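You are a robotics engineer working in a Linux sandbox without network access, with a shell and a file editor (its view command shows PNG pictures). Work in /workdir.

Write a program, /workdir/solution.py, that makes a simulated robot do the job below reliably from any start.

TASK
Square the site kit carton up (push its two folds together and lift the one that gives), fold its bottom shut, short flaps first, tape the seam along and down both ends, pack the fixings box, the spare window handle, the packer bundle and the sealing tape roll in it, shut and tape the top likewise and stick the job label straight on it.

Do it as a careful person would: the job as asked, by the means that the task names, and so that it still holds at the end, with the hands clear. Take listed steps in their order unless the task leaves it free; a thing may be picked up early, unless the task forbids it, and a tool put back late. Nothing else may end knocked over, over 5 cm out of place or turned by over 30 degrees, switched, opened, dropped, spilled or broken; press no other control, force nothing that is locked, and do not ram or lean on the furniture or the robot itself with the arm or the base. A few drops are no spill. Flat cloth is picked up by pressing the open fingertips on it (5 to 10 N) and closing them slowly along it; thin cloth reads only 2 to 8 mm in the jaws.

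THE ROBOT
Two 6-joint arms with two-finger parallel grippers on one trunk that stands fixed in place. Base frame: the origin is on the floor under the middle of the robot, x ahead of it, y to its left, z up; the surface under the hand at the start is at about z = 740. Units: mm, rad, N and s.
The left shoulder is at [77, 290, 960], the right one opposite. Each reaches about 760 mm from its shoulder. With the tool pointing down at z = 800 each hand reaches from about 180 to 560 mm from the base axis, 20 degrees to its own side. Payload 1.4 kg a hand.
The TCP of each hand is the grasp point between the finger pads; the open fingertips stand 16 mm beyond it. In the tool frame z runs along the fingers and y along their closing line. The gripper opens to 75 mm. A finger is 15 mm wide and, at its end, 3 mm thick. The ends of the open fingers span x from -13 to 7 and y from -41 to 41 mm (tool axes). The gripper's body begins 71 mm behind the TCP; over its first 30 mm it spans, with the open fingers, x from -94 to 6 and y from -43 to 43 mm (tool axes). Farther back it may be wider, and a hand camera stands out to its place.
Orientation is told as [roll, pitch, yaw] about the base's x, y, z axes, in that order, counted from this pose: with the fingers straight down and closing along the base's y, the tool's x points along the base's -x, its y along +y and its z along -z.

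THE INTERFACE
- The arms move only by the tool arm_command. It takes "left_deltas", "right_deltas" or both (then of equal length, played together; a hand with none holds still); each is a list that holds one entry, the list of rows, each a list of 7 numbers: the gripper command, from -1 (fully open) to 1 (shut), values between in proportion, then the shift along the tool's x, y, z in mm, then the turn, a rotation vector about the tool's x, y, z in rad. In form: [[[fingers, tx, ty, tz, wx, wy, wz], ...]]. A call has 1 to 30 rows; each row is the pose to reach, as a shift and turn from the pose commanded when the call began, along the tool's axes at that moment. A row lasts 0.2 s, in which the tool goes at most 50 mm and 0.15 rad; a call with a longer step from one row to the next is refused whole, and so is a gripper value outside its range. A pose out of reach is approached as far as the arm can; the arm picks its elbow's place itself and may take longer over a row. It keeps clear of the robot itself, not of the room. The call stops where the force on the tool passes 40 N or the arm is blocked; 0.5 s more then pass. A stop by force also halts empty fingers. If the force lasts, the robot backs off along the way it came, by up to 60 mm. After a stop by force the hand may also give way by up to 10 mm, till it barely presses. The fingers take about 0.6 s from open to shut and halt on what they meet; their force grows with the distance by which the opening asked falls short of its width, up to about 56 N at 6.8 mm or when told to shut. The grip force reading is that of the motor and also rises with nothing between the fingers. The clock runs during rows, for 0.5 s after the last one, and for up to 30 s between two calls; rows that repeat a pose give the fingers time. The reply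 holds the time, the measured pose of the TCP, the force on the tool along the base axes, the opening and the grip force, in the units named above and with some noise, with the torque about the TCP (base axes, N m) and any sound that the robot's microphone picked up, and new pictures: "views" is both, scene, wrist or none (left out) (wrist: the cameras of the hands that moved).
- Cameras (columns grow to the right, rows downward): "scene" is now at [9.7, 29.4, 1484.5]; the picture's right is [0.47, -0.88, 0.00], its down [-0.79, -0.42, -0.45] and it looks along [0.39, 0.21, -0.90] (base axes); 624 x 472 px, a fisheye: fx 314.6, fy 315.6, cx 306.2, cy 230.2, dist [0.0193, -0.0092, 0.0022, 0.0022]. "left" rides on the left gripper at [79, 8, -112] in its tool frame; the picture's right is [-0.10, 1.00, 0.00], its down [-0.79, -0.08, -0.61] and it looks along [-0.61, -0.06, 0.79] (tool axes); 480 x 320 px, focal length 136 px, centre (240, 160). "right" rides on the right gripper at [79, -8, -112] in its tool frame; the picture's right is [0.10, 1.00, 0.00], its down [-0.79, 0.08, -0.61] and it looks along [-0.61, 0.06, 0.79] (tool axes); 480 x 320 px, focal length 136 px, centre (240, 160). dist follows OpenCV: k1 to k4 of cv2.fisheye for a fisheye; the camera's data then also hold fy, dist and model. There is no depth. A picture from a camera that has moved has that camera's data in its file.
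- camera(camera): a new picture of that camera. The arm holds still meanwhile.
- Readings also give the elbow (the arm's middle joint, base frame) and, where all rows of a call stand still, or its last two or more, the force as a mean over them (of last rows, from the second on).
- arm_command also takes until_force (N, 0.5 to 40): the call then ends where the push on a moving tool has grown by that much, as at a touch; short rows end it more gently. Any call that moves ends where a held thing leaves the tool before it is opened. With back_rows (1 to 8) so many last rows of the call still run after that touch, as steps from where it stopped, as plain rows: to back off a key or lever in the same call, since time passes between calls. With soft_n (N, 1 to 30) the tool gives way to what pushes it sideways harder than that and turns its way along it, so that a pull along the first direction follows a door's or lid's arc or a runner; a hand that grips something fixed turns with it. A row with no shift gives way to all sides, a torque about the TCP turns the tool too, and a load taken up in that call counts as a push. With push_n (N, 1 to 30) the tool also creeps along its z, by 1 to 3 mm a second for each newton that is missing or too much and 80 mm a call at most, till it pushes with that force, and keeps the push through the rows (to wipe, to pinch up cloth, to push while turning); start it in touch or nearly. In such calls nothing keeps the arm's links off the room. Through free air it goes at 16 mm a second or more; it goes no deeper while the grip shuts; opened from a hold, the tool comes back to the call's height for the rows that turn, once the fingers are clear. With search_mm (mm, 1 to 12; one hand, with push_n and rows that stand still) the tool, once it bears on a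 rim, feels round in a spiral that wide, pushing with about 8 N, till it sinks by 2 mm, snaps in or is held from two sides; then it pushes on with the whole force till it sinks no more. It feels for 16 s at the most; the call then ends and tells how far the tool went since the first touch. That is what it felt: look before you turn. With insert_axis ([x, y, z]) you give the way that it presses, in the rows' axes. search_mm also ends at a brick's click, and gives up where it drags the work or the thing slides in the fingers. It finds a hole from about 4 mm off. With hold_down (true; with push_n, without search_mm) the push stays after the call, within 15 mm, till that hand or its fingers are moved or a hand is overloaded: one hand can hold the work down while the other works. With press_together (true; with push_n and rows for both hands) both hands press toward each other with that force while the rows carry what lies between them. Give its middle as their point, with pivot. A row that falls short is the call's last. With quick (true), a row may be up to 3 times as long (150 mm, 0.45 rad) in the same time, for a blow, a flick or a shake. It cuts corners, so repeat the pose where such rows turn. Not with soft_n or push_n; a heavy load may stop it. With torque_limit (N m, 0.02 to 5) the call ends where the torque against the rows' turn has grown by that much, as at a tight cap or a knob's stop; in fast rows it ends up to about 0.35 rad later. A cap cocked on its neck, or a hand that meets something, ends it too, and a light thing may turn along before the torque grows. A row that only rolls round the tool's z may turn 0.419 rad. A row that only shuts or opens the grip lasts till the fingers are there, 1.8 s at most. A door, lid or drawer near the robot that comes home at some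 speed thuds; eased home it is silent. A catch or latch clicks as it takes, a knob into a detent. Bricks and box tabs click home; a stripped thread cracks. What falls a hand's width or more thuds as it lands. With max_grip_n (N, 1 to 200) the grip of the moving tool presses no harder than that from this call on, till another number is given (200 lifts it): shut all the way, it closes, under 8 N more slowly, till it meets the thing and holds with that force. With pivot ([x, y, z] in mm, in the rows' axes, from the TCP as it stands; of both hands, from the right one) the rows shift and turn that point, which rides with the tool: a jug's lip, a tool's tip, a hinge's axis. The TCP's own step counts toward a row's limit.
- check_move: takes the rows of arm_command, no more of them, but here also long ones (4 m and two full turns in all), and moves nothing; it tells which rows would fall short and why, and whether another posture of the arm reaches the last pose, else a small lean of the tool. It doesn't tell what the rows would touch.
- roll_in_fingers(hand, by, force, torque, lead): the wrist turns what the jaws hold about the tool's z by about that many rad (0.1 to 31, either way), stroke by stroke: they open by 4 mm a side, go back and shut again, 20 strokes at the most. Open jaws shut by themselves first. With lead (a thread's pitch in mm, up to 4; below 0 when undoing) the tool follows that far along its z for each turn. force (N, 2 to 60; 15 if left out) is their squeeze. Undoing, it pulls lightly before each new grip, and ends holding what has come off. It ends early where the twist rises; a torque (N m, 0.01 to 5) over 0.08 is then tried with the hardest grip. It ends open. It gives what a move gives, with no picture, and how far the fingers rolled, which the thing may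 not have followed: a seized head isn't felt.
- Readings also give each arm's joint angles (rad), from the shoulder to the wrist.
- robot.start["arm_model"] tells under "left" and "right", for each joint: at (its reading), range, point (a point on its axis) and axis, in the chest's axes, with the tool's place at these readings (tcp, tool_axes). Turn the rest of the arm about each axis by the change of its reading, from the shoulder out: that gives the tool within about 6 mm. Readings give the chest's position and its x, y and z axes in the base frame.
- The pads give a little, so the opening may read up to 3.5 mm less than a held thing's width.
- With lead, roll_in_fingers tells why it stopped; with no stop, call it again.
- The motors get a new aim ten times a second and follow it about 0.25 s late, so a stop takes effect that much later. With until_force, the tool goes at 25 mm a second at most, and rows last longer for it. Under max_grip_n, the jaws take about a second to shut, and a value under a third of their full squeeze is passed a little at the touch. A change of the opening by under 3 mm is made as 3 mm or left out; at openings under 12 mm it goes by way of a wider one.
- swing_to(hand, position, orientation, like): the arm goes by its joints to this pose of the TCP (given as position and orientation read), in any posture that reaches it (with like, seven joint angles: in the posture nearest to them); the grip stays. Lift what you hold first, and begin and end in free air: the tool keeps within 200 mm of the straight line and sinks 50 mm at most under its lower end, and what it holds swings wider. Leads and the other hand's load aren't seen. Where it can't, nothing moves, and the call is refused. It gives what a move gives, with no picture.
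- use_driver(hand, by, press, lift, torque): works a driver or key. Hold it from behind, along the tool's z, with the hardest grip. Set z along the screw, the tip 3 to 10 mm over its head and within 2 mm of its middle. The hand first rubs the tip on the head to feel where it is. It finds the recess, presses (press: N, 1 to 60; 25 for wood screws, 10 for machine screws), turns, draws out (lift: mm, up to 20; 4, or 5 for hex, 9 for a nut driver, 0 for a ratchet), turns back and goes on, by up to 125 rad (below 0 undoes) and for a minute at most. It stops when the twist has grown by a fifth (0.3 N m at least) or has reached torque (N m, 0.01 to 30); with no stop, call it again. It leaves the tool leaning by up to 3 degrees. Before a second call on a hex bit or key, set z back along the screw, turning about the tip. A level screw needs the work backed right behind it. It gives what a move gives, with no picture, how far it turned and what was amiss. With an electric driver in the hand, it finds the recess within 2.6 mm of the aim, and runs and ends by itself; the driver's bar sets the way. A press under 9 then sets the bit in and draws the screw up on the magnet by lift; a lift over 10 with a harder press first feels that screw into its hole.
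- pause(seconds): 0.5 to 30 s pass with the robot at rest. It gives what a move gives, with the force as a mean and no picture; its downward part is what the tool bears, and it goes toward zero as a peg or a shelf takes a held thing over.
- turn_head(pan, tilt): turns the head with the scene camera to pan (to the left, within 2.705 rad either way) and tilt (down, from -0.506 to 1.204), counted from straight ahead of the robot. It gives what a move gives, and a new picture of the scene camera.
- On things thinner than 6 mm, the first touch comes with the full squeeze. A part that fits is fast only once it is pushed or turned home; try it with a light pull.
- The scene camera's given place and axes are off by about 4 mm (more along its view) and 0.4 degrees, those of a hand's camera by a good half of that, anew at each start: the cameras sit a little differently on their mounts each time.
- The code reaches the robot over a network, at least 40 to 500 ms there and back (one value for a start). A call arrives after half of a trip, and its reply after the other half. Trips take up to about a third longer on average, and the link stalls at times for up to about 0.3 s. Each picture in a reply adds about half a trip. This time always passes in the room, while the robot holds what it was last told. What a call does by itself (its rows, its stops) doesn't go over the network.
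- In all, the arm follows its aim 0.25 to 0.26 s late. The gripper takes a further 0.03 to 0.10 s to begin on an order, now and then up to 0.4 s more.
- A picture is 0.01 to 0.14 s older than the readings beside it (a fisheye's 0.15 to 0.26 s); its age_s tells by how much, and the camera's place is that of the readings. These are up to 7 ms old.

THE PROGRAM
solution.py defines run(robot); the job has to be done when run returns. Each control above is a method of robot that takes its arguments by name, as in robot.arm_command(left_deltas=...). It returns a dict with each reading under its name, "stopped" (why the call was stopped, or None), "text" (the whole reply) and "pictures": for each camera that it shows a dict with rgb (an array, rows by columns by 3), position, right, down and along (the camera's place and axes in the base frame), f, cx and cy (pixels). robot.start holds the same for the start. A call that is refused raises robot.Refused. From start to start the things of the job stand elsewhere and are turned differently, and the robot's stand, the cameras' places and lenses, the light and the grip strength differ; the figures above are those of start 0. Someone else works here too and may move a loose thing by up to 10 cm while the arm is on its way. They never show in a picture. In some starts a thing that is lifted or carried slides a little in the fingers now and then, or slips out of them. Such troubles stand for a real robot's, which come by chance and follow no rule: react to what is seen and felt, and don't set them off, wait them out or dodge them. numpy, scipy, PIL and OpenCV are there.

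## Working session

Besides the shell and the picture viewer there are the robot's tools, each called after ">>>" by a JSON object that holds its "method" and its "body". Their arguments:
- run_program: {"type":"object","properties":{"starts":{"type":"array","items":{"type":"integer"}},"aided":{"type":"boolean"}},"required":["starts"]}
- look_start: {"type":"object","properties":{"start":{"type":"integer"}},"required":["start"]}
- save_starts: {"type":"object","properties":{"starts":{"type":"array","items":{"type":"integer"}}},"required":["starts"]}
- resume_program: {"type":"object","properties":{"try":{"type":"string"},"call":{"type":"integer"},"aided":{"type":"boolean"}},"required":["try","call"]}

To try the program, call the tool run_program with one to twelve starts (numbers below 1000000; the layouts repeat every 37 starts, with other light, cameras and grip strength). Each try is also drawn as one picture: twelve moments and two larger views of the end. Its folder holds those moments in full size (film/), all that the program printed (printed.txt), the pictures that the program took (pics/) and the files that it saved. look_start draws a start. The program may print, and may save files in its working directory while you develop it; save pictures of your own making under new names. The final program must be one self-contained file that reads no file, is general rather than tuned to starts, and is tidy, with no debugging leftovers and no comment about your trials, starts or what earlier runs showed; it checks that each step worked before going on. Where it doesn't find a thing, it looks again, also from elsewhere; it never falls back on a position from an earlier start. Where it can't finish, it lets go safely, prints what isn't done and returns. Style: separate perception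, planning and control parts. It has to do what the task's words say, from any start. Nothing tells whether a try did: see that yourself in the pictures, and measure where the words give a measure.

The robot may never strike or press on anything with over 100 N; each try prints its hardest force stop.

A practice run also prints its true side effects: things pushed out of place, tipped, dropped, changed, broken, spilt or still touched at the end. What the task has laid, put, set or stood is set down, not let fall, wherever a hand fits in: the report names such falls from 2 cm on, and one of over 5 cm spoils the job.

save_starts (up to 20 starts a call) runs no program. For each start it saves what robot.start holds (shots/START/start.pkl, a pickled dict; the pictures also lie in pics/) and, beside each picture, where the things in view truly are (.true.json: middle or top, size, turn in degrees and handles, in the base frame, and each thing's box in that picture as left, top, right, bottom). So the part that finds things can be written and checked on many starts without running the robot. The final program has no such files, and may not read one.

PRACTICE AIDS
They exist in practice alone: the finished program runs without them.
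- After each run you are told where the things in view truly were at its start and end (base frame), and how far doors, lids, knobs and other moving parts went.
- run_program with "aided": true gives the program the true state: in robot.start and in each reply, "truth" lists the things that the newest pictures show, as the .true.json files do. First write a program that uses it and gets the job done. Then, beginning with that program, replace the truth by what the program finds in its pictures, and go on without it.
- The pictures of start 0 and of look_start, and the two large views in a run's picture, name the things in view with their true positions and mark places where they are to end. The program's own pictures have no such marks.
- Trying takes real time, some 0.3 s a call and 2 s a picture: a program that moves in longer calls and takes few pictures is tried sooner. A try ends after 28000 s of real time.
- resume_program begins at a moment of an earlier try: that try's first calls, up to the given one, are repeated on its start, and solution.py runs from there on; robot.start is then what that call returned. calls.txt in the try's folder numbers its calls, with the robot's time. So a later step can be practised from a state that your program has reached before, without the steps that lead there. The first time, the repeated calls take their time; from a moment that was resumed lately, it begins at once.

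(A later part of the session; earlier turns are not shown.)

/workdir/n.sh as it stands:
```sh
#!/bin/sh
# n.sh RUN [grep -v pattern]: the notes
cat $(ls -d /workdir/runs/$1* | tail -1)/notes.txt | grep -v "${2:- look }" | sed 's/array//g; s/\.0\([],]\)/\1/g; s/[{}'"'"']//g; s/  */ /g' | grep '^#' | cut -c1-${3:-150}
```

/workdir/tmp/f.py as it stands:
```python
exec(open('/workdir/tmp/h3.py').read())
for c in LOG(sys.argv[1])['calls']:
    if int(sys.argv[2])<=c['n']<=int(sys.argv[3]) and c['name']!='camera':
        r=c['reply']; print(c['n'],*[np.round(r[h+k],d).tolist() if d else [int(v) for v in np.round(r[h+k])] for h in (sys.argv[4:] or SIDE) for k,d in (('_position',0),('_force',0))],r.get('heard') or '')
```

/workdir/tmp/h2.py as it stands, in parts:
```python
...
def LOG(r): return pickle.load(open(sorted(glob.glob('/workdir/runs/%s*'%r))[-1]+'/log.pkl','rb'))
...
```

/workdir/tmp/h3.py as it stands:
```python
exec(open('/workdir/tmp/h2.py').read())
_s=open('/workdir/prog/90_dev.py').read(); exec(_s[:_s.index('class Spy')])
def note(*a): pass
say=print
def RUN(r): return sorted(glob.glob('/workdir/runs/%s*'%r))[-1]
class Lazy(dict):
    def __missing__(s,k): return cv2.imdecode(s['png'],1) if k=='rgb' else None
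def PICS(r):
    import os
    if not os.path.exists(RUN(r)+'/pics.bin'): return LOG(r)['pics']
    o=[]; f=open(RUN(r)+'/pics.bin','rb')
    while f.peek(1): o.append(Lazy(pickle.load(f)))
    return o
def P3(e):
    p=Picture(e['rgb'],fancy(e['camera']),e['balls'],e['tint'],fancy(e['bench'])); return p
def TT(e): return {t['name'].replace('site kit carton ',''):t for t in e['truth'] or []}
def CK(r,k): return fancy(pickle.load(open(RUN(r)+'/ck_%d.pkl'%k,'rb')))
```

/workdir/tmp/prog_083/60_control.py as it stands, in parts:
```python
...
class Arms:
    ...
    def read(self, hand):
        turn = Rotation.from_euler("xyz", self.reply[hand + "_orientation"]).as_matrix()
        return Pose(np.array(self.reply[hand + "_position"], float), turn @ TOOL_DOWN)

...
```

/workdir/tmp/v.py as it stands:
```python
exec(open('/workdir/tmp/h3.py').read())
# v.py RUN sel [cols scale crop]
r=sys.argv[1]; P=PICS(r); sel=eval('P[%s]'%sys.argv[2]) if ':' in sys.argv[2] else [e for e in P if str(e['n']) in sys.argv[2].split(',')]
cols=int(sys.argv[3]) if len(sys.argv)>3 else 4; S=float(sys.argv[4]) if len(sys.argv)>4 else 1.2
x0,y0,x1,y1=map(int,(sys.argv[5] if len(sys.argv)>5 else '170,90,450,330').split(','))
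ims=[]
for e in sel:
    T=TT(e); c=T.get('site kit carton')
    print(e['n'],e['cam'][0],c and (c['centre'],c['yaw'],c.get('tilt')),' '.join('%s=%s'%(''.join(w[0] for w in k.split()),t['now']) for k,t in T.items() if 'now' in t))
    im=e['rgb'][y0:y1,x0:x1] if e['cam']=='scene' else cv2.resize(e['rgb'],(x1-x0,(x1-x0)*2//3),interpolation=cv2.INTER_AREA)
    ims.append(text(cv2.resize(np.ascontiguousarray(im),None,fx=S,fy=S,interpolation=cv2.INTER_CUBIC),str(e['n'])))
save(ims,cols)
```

```bash
cd /workdir
./n.sh 084_start412 " look \| follow \| spread " 130 | awk -F'[# ]' '$2>=690 && $2<=800'
```

```text
#690 find carton 0 [378.1 -15. -20.5] [-1.3 -1.6 2.5 0.6] 1.00 0.95 157 0
#690 find carton 0 [351.5 83.1 -16.5] [-1.5 -1.6 2.7 0.4] 1.00 0.04 153 0
#690 shift 1.05 [450 -60 -24] (0, left: 65, right: 50)
#693 confirm carton [ 0.3 0.2 -0.1] [-1. -1.7 2. 0.7] 0.96 157
#702 find carton 0 [447.9 -57.3 -23.3] [-0.9 -1.9 1.8 0.8] 1.00 0.81 152 0
#702 find carton 0 [375.5 -25.4 -23.9] [-1.3 -1.6 1.3 0.5] 1.00 0.25 156 0
#706 confirm carton [ 1.3 -0.5 0.1] [-0.5 -1.9 1.1 1.2] 0.79 103
#707 bend 0.00 [1.6 2.2] [-6. -2.]
#708 bend 11.83 [1.8 2.8] [1. 4.]
#710 bend 23.67 [2.8 4.1] [7. 9.]
#711 bend 23.67 [3.6 5.1] [6. 7.]
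#712 bend 23.67 [4.4 5.6] [5. 4.]
#714 bend 35.50 [4.8 5.1] [ 3. -4.]
#715 bend 47.33 [5.1 4.4] [ 2. -5.]
#716 bend 59.17 [5.4 4.2] [ 2. -1.]
#718 bend 71.00 [6.1 5.1] [5. 6.]
#719 bend 71.00 [6.6 4.4] [ 4. -5.]
#720 bend 82.83 [7.1 4.4] [3. 0.]
#722 bend 94.67 [7.5 4.2] [ 3. -1.]
#723 bend 106.50 [7.1 3.9] [-3. -2.]
#724 bend 118.33 [5.9 3.8] [-8. -1.]
#726 bend 130.17 [6.4 4.1] [3. 2.]
#727 bend 142.00 [7.9 4.2] [14. 1.]
#728 bend 142.00 [9.4 4.2] [13. 0.]
#730 bend 142.00 [10. 4.2] [12. 0.]
#731 bend 142.00 [10. 4.2] [12. 0.]
#732 bend 142.00 [10. 4.2] [12. 0.]
#734 bend 142.00 [10. 4.2] [12. 0.]
#736 == 12 fold the top short flaps cpu 2.86 clock 1837.10
#741 find carton 0 [446.6 -56.3 -22.8] [85. 85. 0.4 0.4] 1.00 0.92 159 0
#742 find carton 0 [446.6 -56.3 -22.8] [85. 85. -0.4 0.1] 1.00 0.90 159 0
#742 shift 0.88 [405 -20 -24] (0, left: 65, right: 65)
#746 confirm carton [ 0.3 -0.1 -0. ] [85. 85. -0.6 -0. ] 0.84 159
#754 find carton 0 [416.4 -23.2 -22.3] [85. 85. 1.6 -0.1] 1.00 0.92 161 0
#754 find carton 0 [448.7 -35.5 -21.2] [85. 85. 0.7 0.3] 1.00 0.47 158 0
#754 shift 0.90 [405 -20 -24] (0, left: 65, right: 65)
#757 confirm carton [ 0.6 0.5 -0.3] [85. 85. 1.5 -0.3] 0.89 161
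#765 find carton 0 [414.5 -22. -22.2] [85. 85. 2.1 -0.3] 1.00 0.94 161 0
#765 find carton 0 [414.7 -22. -22.2] [85. 85. 2.1 -0.4] 1.00 0.94 161 0
#765 shift 0.90 [405 -20 -24] (0, left: 65, right: 65)
#768 confirm carton [ 0.3 0.3 -0.2] [85. 85. 1.8 -0.3] 0.91 162
#776 find carton 0 [413.5 -21.4 -22.1] [85. 85. 2.1 -0.4] 1.00 0.94 161 0
#776 find carton 0 [413.7 -21.5 -22.2] [85. 85. 2.1 -0.4] 1.00 0.93 161 0
#776 shift 0.90 [405 -20 -24] (0, left: 65, right: 65)
#779 confirm carton [ 0.4 0.3 -0.3] [85. 85. 1.6 -0.3] 0.90 162
#787 find carton 0 [413.3 -20.9 -22. ] [85. 85. 1.8 -0.4] 1.00 0.94 161 0
#787 find carton 0 [413.5 -20.9 -22. ] [85. 85. 1.8 -0.4] 1.00 0.94 161 0
#787 shift 0.89 [405 -20 -24] (0, left: 65, right: 65)
#790 confirm carton [ 0.5 0.2 -0.2] [85. 85. 1.2 -0.4] 0.87 162
#795 TROUBLE the carton does not get to its place
#799 find carton 0 [413.2 -20.3 -21.6] [85. 85. 1.7 -0.6] 1.00 0.94 161 0
#799 find carton 0 [413.4 -20.3 -21.6] [85. 85. 1.7 -0.6] 1.00 0.94 161 0
#800 find carton 0 [413.3 -20.2 -21.6] [85. 85. 1.8 -0.7] 1.00 0.93 161 0
#800 shift 0.90 [405 -20 -24] (0, left: 65, right: 65)
```

```bash
cd /workdir && ./n.sh 084_start411 " look " 130 | awk -F'[# ]' '$2>=690 && $2<=800'
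```

```text
#690 confirm tape gun right [8.7 5.9 1.2] 0.86 148
#697 grip tape gun 21.80 [ 0.6 0.1 -0.7]
#703 confirm carton [ 0.9 -0. 0. ] [88. 88. 52.6 52.8] 1.00 108
#705 follow left: [-11, 8, -7]
#706 find carton 0 [430.7 -38.7 -17.5] [90. 90. 90. 90.] 1.00 0.92 78 -1
#706 slid [1.3 0.1 0. ]
#711 tape [ 80. -132.5 -40. 85. ] [0. 0. 0.] miss [ 7. 4.4 12.7] F [ 0.6 2.1 -6.6] 
#727 TROUBLE the right hand feels nothing where it should
#740 set 21.80 [-10.2 -4.2 2. ]
#744 find carton 0 [429.2 -38.1 -17.3] [88. 88. 52.5 53.2] 1.00 0.99 174 0
#745 taped 0.19 0.00 [88. 88. 52.5 53.2]
#746 find carton 0 [429.1 -38.2 -17.3] [88. 88. 52.4 53.6] 1.00 0.99 173 0
#746 find tape gun 0 [ 424.6 -595.3 40.3] [] 1.00 0.70 110 0
#747 find carton 0 [429. -38.2 -17.4] [88. 88. 52.3 53.9] 1.00 0.99 172 0
#750 confirm tape gun right [8.8 6.4 1.2] 0.86 146
#757 grip tape gun 21.80 [ 0.6 0.2 -2.3]
#762 confirm carton [ 1.7 -0.4 0.1] [88. 88. 52.3 53.9] 1.00 107
#764 follow left: [-12, 10, -7]
#765 find carton 0 [430.7 -38.3 -17.3] [90. 90. 90. 90.] 1.00 0.99 77 -1
#765 slid [ 1.7 -0.1 0.1]
#768 TROUBLE stopped in row 8 (right hand): the held thing left the tool; the commanded pose is now the measured one
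#777 find carton 0 [433.3 -26.1 -14.9] [88. 88. 52.3 53.9] 1.00 0.04 198 0
#777 find carton 130 [466.5 50.4 -49. ] [88. 88. 52.3 54.4] 0.8780266 0.93 168 0
#777 find carton 130 [467.7 50.4 -49.1] [88. 88. -0.2 0. ] 0.8026077 0.55 154 0
#777 find carton 130 [467.7 50.4 -49. ] [88. 88. -0.2 25. ] 0.79953563 0.56 151 0
#777 find carton 130 [466.9 51.1 -49.4] [88. 88. -0.1 53.4] 0.81243896 0.66 149 0
#777 find carton 130 [467.9 50.2 -49. ] [88. 88. 25.1 0. ] 0.86901397 0.55 146 0
#777 find carton 130 [467.6 50.4 -49.1] [88. 88. 25.1 25. ] 0.8627693 0.56 144 0
#777 find carton 130 [467. 51.1 -49.4] [88. 88. 25.1 53.4] 0.8760892 0.67 141 0
#777 find carton 130 [467.2 49.5 -48.8] [88. 88. 53. 0.] 0.8673916 0.82 173 0
#777 find carton 130 [467.1 49.7 -48.8] [88. 88. 53. 25.] 0.8631681 0.83 171 0
#777 find carton 130 [466.5 50.4 -49. ] [88. 88. 53. 53.4] 0.87683487 0.93 168 0
#777 find carton 130 [467.4 50.1 -48.8] [88. 88. 90.3 90. ] 0.87676173 0.87 178 -1
#777 find tape gun 0 [ 533.1 -160.9 6.4] [] 1.00 0.04 115 0
#777 find tape gun 130 [ 595.8 -273.7 29.1] [] 0.61433446 0.22 89 0
#777 find tape gun 660 [392.3 459.2 59.7] [] 0.6366912 0.07 50 0
#779 find tape gun 660 [390.4 459.1 59.4] [] 0.6350263 0.07 50 0
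#781 find tape gun 660 [731.7 463.7 69.1] [] 0.62495375 0.13 42 0
#781 TROUBLE the tape gun is not seen
#784 find carton 0 [466.5 50.5 -48.9] [88. 88. 52.3 54.7] 1.00 0.93 168 0
#784 find tape gun 0 [ 533.1 -161. 6.5] [] 1.00 0.05 115 0
#784 find tape gun 130 [ 596.3 -273. 28.9] [] 0.6121329 0.20 89 0
#784 find tape gun 660 [381.6 458.5 59.3] [] 0.63720983 0.07 51 0
#786 find tape gun 660 [455.4 461. 69.2] [] 0.63275796 0.07 48 0
#788 find tape gun 660 [729. 462.9 68.7] [] 0.62417877 0.11 41 0
#788 TROUBLE the tape gun is not seen
#788 FAILED in 14 tape the top Trouble(the tape gun is not seen)
#788 Traceback (most recent call last):
```

```bash
cd /workdir && python3 tmp/v.py 084_start411 706,765,777,779 2 1; sed -n '766,778p' runs/084_start411/calls.txt | cut -c1-220; sed -n '/    def withdraw/,/^class Job/p' prog/70_job.py; sed -n '/^def slope_at_side/,/^def label_paths/p;/^def taping_paths/,/^def slope/p' prog/50_plan.py
```

```text
706 s None 
765 s None 
777 s None 
779 s None 
766 1867.8 s arm_command
767 1872.0 s arm_command
768 1874.5 s arm_command
769 1876.5 s arm_command
770 1879.8 s pause
771 1882.4 s arm_command
772 1883.3 s swing_to
773 1890.2 s arm_command
774 1892.2 s arm_command
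775 1893.1 s swing_to
776 1899.3 s arm_command
777 1899.5 s camera
778 1903.6 s turn_head
    def withdraw(self):
        """Stops pushing, puts back what the hands hold, and takes them clear of wherever the carton may be."""
        self.arms.relax()
        if self.held:
            self.arms.wait(2.5)  # jaws that have lost a thing take a while to shut
        boxes = boxes_of(self.others() + self.maybe)
        for hand in list(self.held):
            if not self.skills.holds(hand):
                thing, grasp = self.held.pop(hand)
                self.arms.load[hand] = NOTHING
                self.lost.append(thing.moved(spot_of(compose(self.arms.pose(hand), seen_from(grasp, BASE)))))
        for hand in SIDE:
            if hand not in self.held and 1 < self.arms.opening(hand) and self.arms.asked[hand] == 0:
                self.arms.fingers(**{hand: min(self.arms.opening(hand) + 20, WIDE_OPEN)})
                self.arms.load[hand] = NOTHING
            if gap_to_boxes(self.arms.balls(hand), boxes) < 12:
                self.arms.back_off(hand)
        for hand in sorted(SIDE, key=self.held.__contains__):
            if hand in self.held:
                self.put(hand, self.held[hand].thing.frame)
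            self.arms.rest(self.boxes() + boxes_of(self.maybe), [hand])


class Job(Workshop):
def taping_paths(carton):
    end, top = TO_END + ROLLER_RADIUS, CARD + ROLLER_RADIUS
    return {"right": [with_roller(carton, (x, 0, z), slope) for x, z, slope in (
        (end + 25, top + 15, 85), (end + 25, top - 60, 88), (78, top, 84), (0, top, 60),
        (-55, top, 43), (-end - 20, top, 43), (-end, top - 60, 43), (-end, top - 60, 62))]}


def slope_at_side(carton):
def slope_at_side(carton):
    """The slope at which the gun can be set against the carton's right side, or None."""
    def merits(slope):
        yield merit({"right": [with_roller(carton, (80, -TO_SIDE - ROLLER[2] - gap, z), slope)
                               for gap, z in ((30, 45), (25, -25), (0, -25))]}) - 0.5

    return choose((85, 75, 65, 50), merits, 0.5).option


def label_paths(pinch, feeder):
```

View /workdir/tmp/m.png

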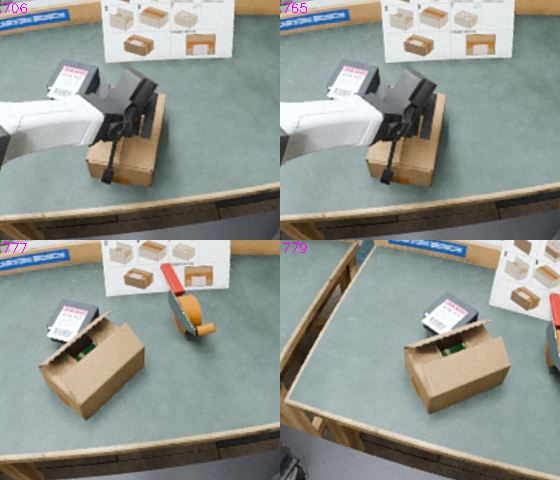

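```bash
cd /workdir && python3 tmp/v.py 084_start411 777,779,781 3 2.2 250,0,500,250; sed -n '/^GUN\b/,/^[A-Z_]* = Kind/p' prog/30_things.py | head -30; grep -n "GUN\|ROLLER" prog/30_things.py prog/40_camera.py prog/45_moves.py | cut -c1-190; python3 tmp/slips.py 077 | tail -40 | cut -c1-170
```

```text
777 s None 
779 s None 
781 s None 
GUN = rigid("tape gun", ANY_WAY,
            cuboid("red", (-153, -28), (-28, -5), (14, 44)),
            drum("warm", 31.5, 7, 55, (5, 55)),
            drum("dark", 141.5, -50.5, 12, (4, 56)))
FEEDER = rigid("label feeder", ANY_WAY,
               cuboid("dark", (-23, 84), (-59, 59), (0, FEEDER_HEIGHT - 1)),
               cuboid("white", (-LABEL_LENGTH / 2, LABEL_LENGTH / 2),
                      (-LABEL_WIDTH / 2, LABEL_WIDTH / 2), (FEEDER_HEIGHT - 1, FEEDER_HEIGHT)))
LEAFLET = rigid("leaflet", FACING,
                cuboid("white", (-96, 96), (-210, 210), (0, 3)),
                Solid("white", np.array([(x + thick, y, z) for x, z in ((-96, 0), (40, 265))
                                         for y in (-210, 210) for thick in (0, 4)], float)))
BENCH_DEPTH, BENCH_WIDTH = 691.0, 1329.0
BENCH = rigid("bench", FACING, cuboid("bench", (-BENCH_DEPTH / 2, BENCH_DEPTH / 2),
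                                   (-BENCH_WIDTH / 2, BENCH_WIDTH / 2), (-0.1, 0)))


class Thing(namedtuple("Thing", "kind spot angles", defaults=[()])):
    """A thing at its place on the bench, with the angles of its folds if it has any."""

    @property
    def frame(self):
        return pose_of(self.spot)

    def solids(self):
        p, R = self.frame
        return [Solid(colour, p + points @ R.T) for colour, points in self.kind.build(*self.angles)]

    def boxes(self):
        return [block(self.frame, points.min(0), points.max(0))
prog/30_things.py:83:GUN = rigid("tape gun", ANY_WAY,
prog/45_moves.py:221:ROLLER, ROLLER_RADIUS = np.array([141.5, -50.5, 29.0]), 12.0
prog/45_moves.py:229:    tool = compose(Pose(np.array(place, float) - gun @ ROLLER, gun), TAPING_GRASP)
prog/45_moves.py:246:         GUN: Grip(23.0, (-62,), -16.5, 29.0, 10.0, 45.0, 200.0, 5.3)}
prog/45_moves.py:257:    return kind is GUN and lean_of(grasp) > 0.1
prog/45_moves.py:287:    other_parts = Thing(kind, Spot(0, 0, 0)).boxes()[1:] if kind is GUN else []
prog/45_moves.py:323:    if thing.kind is GUN:
081_start311 F 0 gun 0 other 4
081_start318 F 52 gun 4 other 10 #581 l ['travel', 'pack'] z858 op49.7 
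081_start325 F 52 gun 4 other 8 #920 r ['travel', 'put'] z1127 op22.0 thud
081_start327 F 52 gun 3 other 8 #349 r ['lift', 'pick'] z824 op21.8 
082_start304 F 0 gun 0 other 4
082_start305 F 52 gun 4 other 7
082_start306 F 57 gun 4 other 8
082_start308 F 59 gun 4 other 9
082_start311 F 51 gun 15 other 8
082_start327 F 0 gun 0 other 3
082_start349 F 56 gun 2 other 8
082_start351 F 51 gun 3 other 10 #69 l ['travel', 'put'] z808 op15.5  #327 r ['lift', 'pick'] z824 op21.8  #641 l ['lift', 'pick'] z808 op52.4 
082_start352 F 60 gun 2 other 8 #428 r ['travel', 'put'] z959 op21.7 thud #550 l ['lift', 'pick'] z816 op28.3 
082_start353 F 55 gun 4 other 7
082_start354 F 58 gun 5 other 4 #763 r ['settle', 'go'] z1119 op21.9 thud
082_start357 F 58 gun 2 other 3 #343 r ['settle', 'go'] z1094 op21.8 thud
083_start378 F 0 gun 0 other 5
083_start382 F 59 gun 6 other 10 #416 r ['travel', 'find_carton'] z1145 op21.8 thud
083_start385 F 51 gun 4 other 8
083_start395 F 52 gun 4 other 9 #64 l ['lift', 'pick'] z777 op16.3 
083_start397 F 54 gun 4 other 9 #93 l ['travel', 'put'] z802 op28.3 
083_start398 F 0 gun 0 other 5
083_start400 F 57 gun 5 other 9
083_start401 F 0 gun 0 other 3
083_start402 F 52 gun 4 other 9 #112 l ['lift', 'pick'] z810 op51.8 
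083_start403 F 55 gun 4 other 9
083_start405 F 56 gun 4 other 9
083_start406 F 58 gun 4 other 7
084_start411 F 58 gun 5 other 6 #397 r ['travel', 'put'] z909 op21.8  #768 r ['settle', 'go'] z1059 op21.8 thud
084_start412 F 59 gun 2 other 11 #540 l ['travel', 'pack'] z903 op49.3 
084_start415 F 59 gun 8 other 9 #723 l ['lift', 'pick'] z806 op15.4 
084_start419 F 59 gun 4 other 9
084_start426 F 60 gun 4 other 8
084_start428 F 58 gun 5 other 9 #284 r ['lift', 'pick'] z828 op21.8 
084_start431 F 58 gun 4 other 7
084_start435 F 60 gun 2 other 8
084_start436 F 52 gun 2 other 8
084_start438 F 52 gun 4 other 8
084_start439 F 52 gun 4 other 8
084_start442 F 56 gun 4 other 9
```

View /workdir/tmp/m.png

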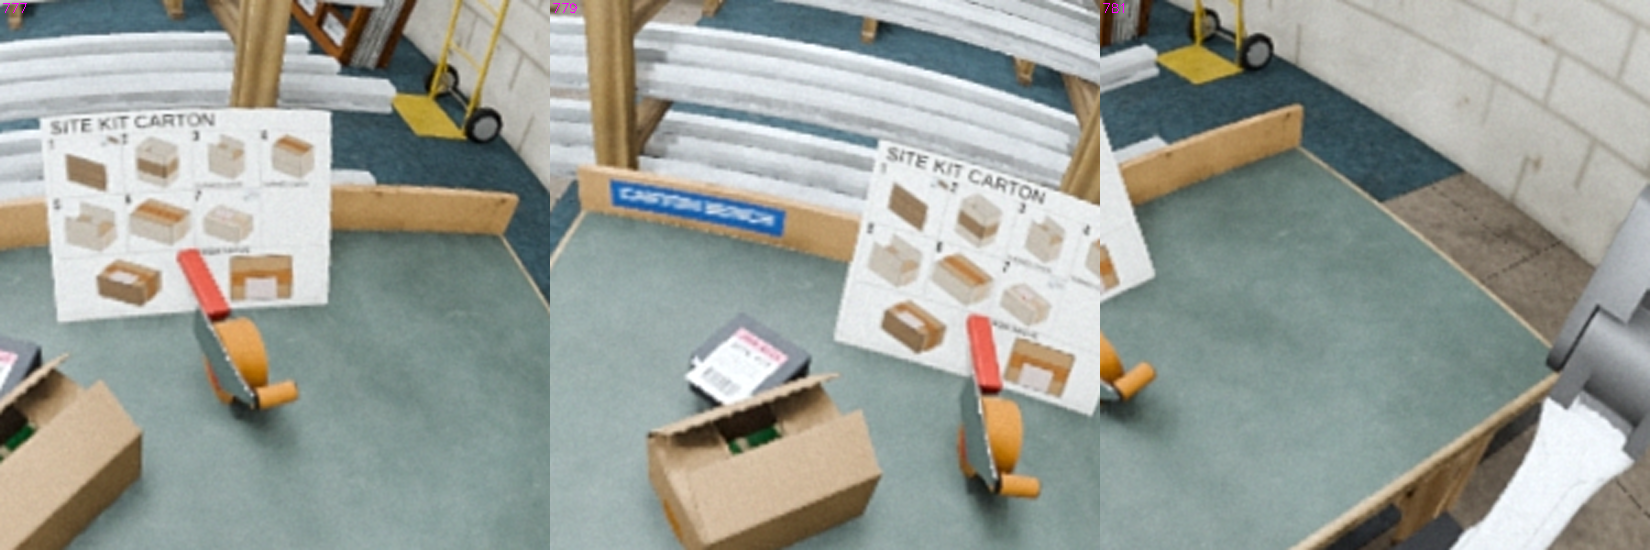

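```bash
cd /workdir && python3 tmp/f.py 084_start411 706 728 right | cut -c1-200; ./n.sh 084_start411 " look " 130 | awk -F'[# ]' '$2>=300 && $2<=345' | grep "tape \|felt" | head; sed -n '/^class Arms/,/^class Eyes/p' prog/60_control.py
```

```text
707 [504, -362, 980] [2, -1, -4] 
708 [484, -202, 1076] [1, 0, -4] 
709 [482, -197, 1029] [-1, -2, -1] 
710 [481, -200, 1028] [1, -3, 0] 
711 [478, -201, 1027] [1, -4, 2] 
712 [476, -200, 1026] [-2, -5, 5] 
713 [475, -196, 1027] [-2, -5, 6] 
714 [474, -190, 1027] [-2, -6, 6] 
715 [472, -184, 1028] [-2, -5, 5] 
716 [473, -178, 1029] [-1, -4, 5] 
717 [474, -173, 1030] [-1, -5, 4] 
718 [476, -168, 1030] [-2, -4, 4] 
719 [477, -164, 1030] [-2, -4, 6] 
720 [478, -158, 1031] [-1, -4, 4] 
721 [479, -155, 1031] [-2, -5, 4] 
722 [480, -149, 1031] [-3, -4, 4] 
723 [482, -143, 1031] [-4, -3, 4] 
724 [482, -139, 1030] [-2, -4, 4] 
725 [484, -132, 1030] [-1, -4, 4] 
726 [485, -127, 1030] [-2, -3, 4] 
727 [486, -122, 1029] [-2, -3, 3] 
728 [488, -122, 1033] [0, 0, -4] 
#301 tape [85. 0. 20. 85.] [0. 0. 0.] miss [-0.6 0.1 -0.3] F [-0. 0.3 -1.3] 
#307 felt [-0. -0. -1.] 4.31
#308 tape [85. 0. 15. 85.] [0. 0. 0.] miss [ -2.6 -0.9 -10. ] F [-0.2 -1.6 -0.2] 
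#309 tape [150.5 0. 15. 85. ] [0. 0. 0.] miss [-2.3 -1.2 10.3] F [-0. 0.2 -2.7] 
#313 tape [150.5 0. -60. 88. ] [0. 0. 0.] miss [ 0. -0.7 0.3] F [-0.2 0.2 -0.8] 
#320 felt [-1. -0. -0.] -2.32
#321 tape [125.5 0. -60. 88. ] [-2. -0. -0.] miss [-1. 0.6 6.7] F [-2.2 -0.2 -0.9] 
#322 tape [125.5 0. -60. 88. ] [-4.5 -0. -0. ] miss [-3.5 1. 6. ] F [-4.4 0.3 -1.5] rip
#323 tape [125.5 0. -60. 88. ] [-7. -0. -0.] miss [-6.5 0.7 4.3] F [-6.7 0.5 -1.6] 
#324 tape [125.5 0. -50. 88. ] [-7. -0. -0.] miss [-6.8 0.1 -5.2] F [-6.9 -0.6 -0.9] 
class Arms:
    """Moves the hands to true poses, making up for their errors and for their softness."""

    def __init__(self, robot):
        self.robot = robot
        self.reply = robot.start
        self.calibration = {hand: Calibration.of(np.zeros(15)) for hand in SIDE}
        self.told = {hand: self.read(hand) for hand in SIDE}
        self.asked = {hand: min(self.opening(hand), WIDE_OPEN) for hand in SIDE}
        self.load = dict.fromkeys(SIDE, NOTHING)
        self.trim = {hand: np.zeros(3) for hand in SIDE}
        self.unsure = set(SIDE)  # hands whose commanded pose is not known exactly
        self.heard = ""

    def read(self, hand):
        turn = Rotation.from_euler("xyz", self.reply[hand + "_orientation"]).as_matrix()
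        return Pose(np.array(self.reply[hand + "_position"], float), turn @ TOOL_DOWN)

    def opening(self, hand):
        return float(self.reply[hand + "_opening"])

    def joints(self, hand):
        return inverse(hand, self.read(hand))

    def pose(self, hand):
        return self.calibration[hand].tool(hand, self.joints(hand))

    def tip(self, hand):
        return point(self.pose(hand), *FINGERTIP)

    def on_tool(self, hand):
        return np.vstack([self.load[hand].balls, hand_balls(max(self.opening(hand), 0.0))])

    def balls(self, hand):
        return arm_balls(hand, inverse(hand, self.pose(hand)), self.on_tool(hand))

    def sag(self, hand, pose):
        weight, centre, _ = self.load[hand]
        return give(hand, inverse(hand, pose), point(pose, *centre)) @ (weight * UP)

    def felt(self, hand, at):
        """The force that the tool puts on something at a point, from how its joints give way."""
        pose = self.pose(hand)
        bent = inverse(hand, self.told[hand]) - self.joints(hand) - self.sag(hand, pose)
        return np.linalg.lstsq(give(hand, inverse(hand, pose), at) / FRICTION[:, None],
                               bent / FRICTION, rcond=None)[0]

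    def order(self, hand, aim):
        """The pose to command for an aim. If it lay too far off, the arm would count as blocked."""
        q = self.calibration[hand].readings(hand, Pose(aim.pose.p + self.trim[hand], aim.pose.R))
        bend = give(hand, inverse(hand, aim.pose), aim.point) @ aim.force
        lag = np.linalg.norm(forward(hand, q + bend).p - forward(hand, q).p)
        bend *= min(1.0, (45 + 4.2 * np.linalg.norm(aim.force)) / max(lag, 1.0))
        return forward(hand, within_limits(q + self.sag(hand, aim.pose) + bend))

    def row(self, hand, pose):
        p, R = self.told[hand]
        return [1 - 2 * self.asked[hand] / WIDE_OPEN, *(R.T @ (pose.p - p)).tolist(),
                *turn_between(R, pose.R).tolist()]

    def play(self, rows, **options):
        """A row that falls short ends its call. If that is by little, the rest are played on."""
        while rows:
            rows = [dict(self.told), *(row for last, goal in zip([self.told, *rows], rows)
                                       for row in paced(last, goal, 48.0, 0.145))]
            self.reply = self.robot.arm_command(**options, **{
                hand + "_deltas": [[self.row(hand, row[hand]) for row in rows[1:31]]] for hand in rows[1]})
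            self.heard += " " + str(self.reply.get("heard") or "")
            if self.reply["stopped"]:
                self.told, self.unsure = {hand: self.read(hand) for hand in SIDE}, set(SIDE)
                raise Trouble(self.reply["stopped"])
            shorts = shortfalls(self.reply)
            last = min((short.row for short in shorts.values()), default=len(rows[1:31]))
            self.told.update(rows[last])
            for hand, short in shorts.items():
                note('short',hand,short)
                self.told[hand] = stopped_at(rows[last - 1][hand], rows[last][hand], short)
                self.unsure.add(hand)
            for hand, short in shorts.items():
                expect(short.mm < 20 and short.rad < 0.1, f"the {hand} hand falls short ({short.why})")
            rows = rows[last + 1:]

    def move(self, step=20.0, turn=0.1, stay=0, **paths):
        """Takes each hand through its list of aims, in straight lines and in step with the other."""
        last, rows = self.told, []
        for k in range(max(len(path) for path in paths.values())):
            goal = {hand: self.order(hand, path[min(k, len(path) - 1)]) for hand, path in paths.items()}
            rows += [{hand: reachable(hand, pose) for hand, pose in row.items()}
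                     for row in paced(last, goal, step, turn)]
            last = goal
        self.play(rows + rows[-1:] * stay)

    def reached(self, hand, aim):
        """Where the point of the tool is that the aim is about."""
        return point(self.pose(hand), *aim.pose.R.T @ (aim.point - aim.pose.p))

    def settle(self, hand, aim, tries=4, tolerance=1.5, against=None, step=6.0):
        """Goes to an aim and trims out what friction leaves, but not along the way it pushes."""
        against = unit(aim.force) if aim.force.any() else against
        for _ in range(tries):
            self.move(step, 0.05, 1, **{hand: [aim]})
            miss = aim.point - self.reached(hand, aim)
            if against is not None:
                miss -= (miss @ against) * against
            if np.linalg.norm(miss) < tolerance:
                break
            self.trim[hand] = np.clip(self.trim[hand] + np.clip(0.6 * miss, -6, 6), -25, 25)
        return self.reached(hand, aim)

    def feel(self, hand, aim, way, far, step=4.0):
        """Steps from an aim along a way until the tool, once under way, no longer follows.
        Gives where that is."""
        last, gains = self.reached(hand, aim), []
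        for distance in np.arange(8, far + 20, step):
            here = self.settle(hand, aim.shifted(distance * way), 1, 0.0, way)
            gains.append((here - last) @ way / step)
            if max(gains[-2:]) < 0.3 and max(gains) > 0.6:
                return here
            last = here
        raise Trouble(f"the {hand} hand feels nothing where it should")

    def wait(self, seconds):
        self.reply = self.robot.pause(seconds=seconds)

    def relax(self):
        """Stops pushing."""
        for hand in SIDE:
            self.trim[hand] = np.zeros(3)
        self.move(8.0, **{hand: [Aim(self.pose(hand))] for hand in SIDE})

    def back_off(self, hand):
        """Draws a hand back along its fingers and a little up, as far as it can go."""
        p, R = self.pose(hand)
        with contextlib.suppress(Trouble):
            self.move(8.0, **{hand: [Aim(Pose(p + up * UP - back * R[:, 2], R)) for up, back in ((15, 5), (20, 45))]})

    def fingers(self, force=200.0, **openings):
        if any(abs(self.asked[hand] - opening) > 1 for hand, opening in openings.items()):
            self.asked.update(openings)
            self.play([{hand: self.told[hand] for hand in openings}] * 7, max_grip_n=force)

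    def travel(self, hand, goal, boxes):
        """Goes by the joints to a pose, keeping clear of the boxes and of the other arm."""
        self.trim[hand] = np.zeros(3)
        if hand in self.unsure:
            with contextlib.suppress(self.robot.Refused):
                self.swing(hand, self.pose(hand))
        here = within_limits(inverse(hand, self.pose(hand)))
        way = route(hand, here, within_limits(inverse(hand, goal)), self.on_tool(hand), boxes,
                    self.balls(OTHER[hand]))
        if way is None:
            raise Trouble(f"the {hand} hand finds no free way")
        path = []
        for q in way:
            count = int(np.abs(q - here).max() / 0.11) + 2
            shares = [*np.linspace(0, 1, count + 1)[1:-1], 1 - 0.4 / count, 1]
            path += [Aim(forward(hand, here + (q - here) * share)) for share in shares]
            here = q
        self.move(25.0 if self.load[hand].weight else 45.0, 0.14, 1, **{hand: path})

    def swing(self, hand, goal):
        """Lets the robot find the way, which also makes the commanded pose known exactly."""
        pose = self.order(hand, Aim(goal))
        self.reply = self.robot.swing_to(
            hand=hand, position=pose.p.tolist(), like=np.insert(inverse(hand, pose), 2, 0.0).tolist(),
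            orientation=Rotation.from_matrix(pose.R @ TOOL_DOWN).as_euler("xyz").tolist())
        self.told[hand] = pose
        self.unsure.discard(hand)

    def at_rest(self, hand):
        return np.linalg.norm(self.pose(hand).p - resting(hand).p) < 40

    def rest(self, boxes, hands=tuple(SIDE)):
        for hand in hands:
            if not self.at_rest(hand):
                self.travel(hand, resting(hand), boxes)


class Eyes:
```

```bash
cd /workdir && ./n.sh 084_start411 " look " 130 | awk -F'[# ]' '$2>=680 && $2<=690'; sed -n '706p;711p;727p' runs/084_start411/calls.txt; ls runs/084_start411/film; python3 - <<'EOF'
import sys; sys.argv=['x']
exec(open('/workdir/tmp/h3.py').read())
L=LOG('084_start411')
for n in (708,709,711,720,727):
    r=L[n] if not isinstance(L[n],tuple) else L[n][-1]
    print(n, {k:r[k] for k in r if k in('right_position','right_orientation','right_joint angles','right_elbow','right_force','right_torque','left_position','left_elbow','right_opening')}, r['text'][:150])
EOF
sed -n '/^TAPING_GRASP/,/^def seam_slope/p;/^ROLLER,/,/^def seam_slope/p' prog/45_moves.py
```

```text
#682 set 21.80 [-4.3 2.8 1.1]
#686 find carton 0 [429.5 -38.7 -17.6] [88. 88. 52.7 52.8] 1.00 0.98 174 0
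#686 find tape gun 0 [ 431.8 -595.3 37. ] [] 1.00 0.69 110 0
#687 find carton 0 [429.4 -38.7 -17.5] [88. 88. 52.6 52.8] 1.00 0.98 174 0
#690 confirm tape gun right [8.7 5.9 1.2] 0.86 148
706 1734.8 s camera
711 1752.4 s arm_command
727 1771.4 s arm_command
00_0s.png
01_698s.png
02_1087s.png
03_1347s.png
04_1494s.png
05_1616s.png
06_1649s.png
07_1821s.png
08_1904s.png
09_1911s.png
10_1915s.png
11_1918s.png
ROLLER, ROLLER_RADIUS = np.array([141.5, -50.5, 29.0]), 12.0
TAPING_GRASP = Pose(np.array([-55.0, -16.5, 26.0]), tool_axes(leaning(15, 0), -Y))
TAPING_GRASP = Pose(np.array([-55.0, -16.5, 26.0]), tool_axes(leaning(15, 0), -Y))




def with_roller(carton, place, slope, force=NO_FORCE):
def with_roller(carton, place, slope, force=NO_FORCE):
    """The roller's middle at a place in the rim's frame, the handle at a slope above the seam."""
    """The roller's middle at a place in the rim's frame, the handle at a slope above the seam."""
    nose = np.array([cos(slope), 0, -sin(slope)])
    nose = np.array([cos(slope), 0, -sin(slope)])
    gun = np.array([nose, cross(-Y, nose), -Y]).T
    gun = np.array([nose, cross(-Y, nose), -Y]).T
    tool = compose(Pose(np.array(place, float) - gun @ ROLLER, gun), TAPING_GRASP)
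    tool = compose(Pose(np.array(place, float) - gun @ ROLLER, gun), TAPING_GRASP)
    return Aim(compose(rim(carton), tool), rim(carton).R @ force, point(rim(carton), *place))
    return Aim(compose(rim(carton), tool), rim(carton).R @ force, point(rim(carton), *place))




def seam_slope(x):
def seam_slope(x):Traceback (most recent call last):
  File "<stdin>", line 5, in <module>
KeyError: 708
```

```bash
cd /workdir && cat tmp/h3.py | head -40; cat tmp/f.py; cat tmp/cam.py; cat prog/90_dev.py
```

```text
exec(open('/workdir/tmp/h2.py').read())
_s=open('/workdir/prog/90_dev.py').read(); exec(_s[:_s.index('class Spy')])
def note(*a): pass
say=print
def RUN(r): return sorted(glob.glob('/workdir/runs/%s*'%r))[-1]
class Lazy(dict):
    def __missing__(s,k): return cv2.imdecode(s['png'],1) if k=='rgb' else None
def PICS(r):
    import os
    if not os.path.exists(RUN(r)+'/pics.bin'): return LOG(r)['pics']
    o=[]; f=open(RUN(r)+'/pics.bin','rb')
    while f.peek(1): o.append(Lazy(pickle.load(f)))
    return o
def P3(e):
    p=Picture(e['rgb'],fancy(e['camera']),e['balls'],e['tint'],fancy(e['bench'])); return p
def TT(e): return {t['name'].replace('site kit carton ',''):t for t in e['truth'] or []}
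def CK(r,k): return fancy(pickle.load(open(RUN(r)+'/ck_%d.pkl'%k,'rb')))
exec(open('/workdir/tmp/h3.py').read())
for c in LOG(sys.argv[1])['calls']:
    if int(sys.argv[2])<=c['n']<=int(sys.argv[3]) and c['name']!='camera':
        r=c['reply']; print(c['n'],*[np.round(r[h+k],d).tolist() if d else [int(v) for v in np.round(r[h+k])] for h in (sys.argv[4:] or SIDE) for k,d in (('_position',0),('_force',0))],r.get('heard') or '')
exec(open('/workdir/tmp/h3.py').read())
# cam.py RUN ck from to hand : pose of the hand and its gaps from the things
r=sys.argv[1]; ck=CK(r,int(sys.argv[2])); h=sys.argv[5]; cal=ck['A']['calibration'][h]
T=ck['job']['things']
for e in LOG(r)['calls']:
    if int(sys.argv[3])<=e['n']<=int(sys.argv[4]) and e['name']!='camera':
        R=Rotation.from_euler('xyz',e['reply'][h+'_orientation']).as_matrix()@TOOL_DOWN
        q=inverse(h,Pose(np.array(e['reply'][h+'_position'],float),R)); p=cal.tool(h,q)
        B=arm_balls(h,inverse(h,p),hand_balls(e['reply'][h+'_opening']))
        g={n[:4]:min((round(gap_to_boxes(b[None],t.boxes())),k) for k,b in enumerate(B)) for n,t in T.items()}
        print(e['n'],'tcp',p.p.round(),'z',p.R[:,2].round(2),'cam',point(p,90,0,-120).round(),'F',np.round(e['reply'][h+'_force']),{k:v for k,v in g.items() if v[0]<15},'q',q.round(2) if len(sys.argv)>6 else '')
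import pickle, traceback, time
np.set_printoptions(precision=1, suppress=True, linewidth=170)
ALLKINDS={k:v for k,v in list(globals().items()) if isinstance(v,Kind)}
def plain(x):
    if isinstance(x,Kind): return ('#kind',[k for k,v in ALLKINDS.items() if v is x][0])
    if isinstance(x,tuple) and hasattr(x,'_fields'): return ('#nt',type(x).__name__,[plain(v) for v in x])
    if isinstance(x,Camera): return ('#cam',plain(x.pose),x.focal,x.centre,x.distortion)
    if isinstance(x,dict): return {k:plain(v) for k,v in x.items() if k not in ('pictures','robot','arms','eyes','skills','arm_model','text')}
    if isinstance(x,(list,tuple)): return type(x)(plain(v) for v in x)
    return x
def fancy(x):
    if isinstance(x,tuple) and len(x) and isinstance(x[0],str) and x[0][:1]=='#':
        if x[0]=='#kind': return ALLKINDS[x[1]]
        if x[0]=='#cam': return Camera(fancy(x[1]),*x[2:])
        return globals()[x[1]](*[fancy(v) for v in x[2]])
    if isinstance(x,dict): return {k:fancy(v) for k,v in x.items()}
    if isinstance(x,(list,tuple)): return type(x)(fancy(v) for v in x)
    return x
class Spy:
    def __init__(s,robot): s.r=robot; s.start=robot.start; s.Refused=robot.Refused; s.n=0; s.T={}; s.calls=[]; s.pics=[]; s.notes=[]; s.job=None; s.raw=None
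    def __getattr__(s,name):
        def call(**k):
            r=getattr(s.r,name)(**k); s.n+=1; s.raw=r
            for t in r.get('truth') or []: s.T[t['name'].replace('site kit carton ','')]=t
            if 'left_position' in r:
                import sys; f=sys._getframe(1); st=[]
                while f: st.append('%s:%d'%(f.f_code.co_name,f.f_lineno)); f=f.f_back
                s.calls.append(dict(told=s.job and plain(dict(s.job.arms.told)),n=s.n,name=name,stack=st[:8],reply=plain({a:b for a,b in r.items() if a!='truth'})))
            return r
        return call
SPY=None
def note(*a):
    SPY.notes.append('#%d '%SPY.n+' '.join('%.2f'%x if isinstance(x,float) else str(x) for x in a))
def say(*a): note(*a); print(SPY.notes[-1])
_take=Eyes.take
def take(self,name):
    p,g=_take(self,name); j=SPY.job
    flush()
    SPY.pics.append(dict(n=SPY.n,cam=name,png=cv2.imencode('.png',np.asarray(SPY.raw['pictures'][name]['rgb'],np.uint8),[cv2.IMWRITE_PNG_COMPRESSION,1])[1],picture=p,given=plain(g),things=plain(j.things),bench=plain(j.bench),truth=SPY.raw.get('truth'),step=SPY.step,q={h:self.arms.joints(h) for h in SIDE},read=plain({h:self.arms.read(h) for h in SIDE}),cal=plain(self.arms.calibration)))
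    return p,g
Eyes.take=take
def state(job): return plain(dict(job=vars(job),A=vars(job.arms),E=vars(job.eyes),n=SPY.n,T=SPY.T))
def flush():
    while SPY.pics:
        e=SPY.pics.pop()
        with open('pics.bin','ab') as f: pickle.dump(dict(e,picture=None,camera=plain(e['picture'].camera),balls=e['picture'].arms,tint=e['picture'].tint),f)
def dump():
    flush(); pickle.dump(dict(calls=SPY.calls,notes=SPY.notes),open('log.pkl','wb')); open('notes.txt','w').write('\n'.join(SPY.notes)+'\n')
def run(robot):
    global SPY
    SPY=Spy(robot); job=SPY.job=Job(SPY); at=None; SPY.step=''
    if RESUME:
        d=fancy(pickle.loads(RESUME)); vars(job).update(d['job']); vars(job.arms).update(d['A']); vars(job.eyes).update(d['E']); SPY.n=d['n']; SPY.T=d['T']; at=d['at']; job.eyes.bench=job.bench
    try:
        for k,(name,step) in enumerate(dev_steps(job)):
            if at is not None and k<=at: continue
            SPY.step=name; t0=time.process_time(); job.attempt(step,TRIES); note('== %d %s'%(k,name),'cpu',time.process_time()-t0,'clock',job.arms.reply['clock'])
            try: pickle.dump(dict(state(job),at=k),open('ck_%d.pkl'%k,'wb'))
            except Exception as e: say('no checkpoint',repr(e))
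            if STOP is not None and k>=STOP: break
        say('ended after',k,name)
    except Exception as e:
        say('FAILED in',k,name,repr(e)); note(traceback.format_exc()); print(traceback.format_exc().splitlines()[-3])
    finally: dump()
```

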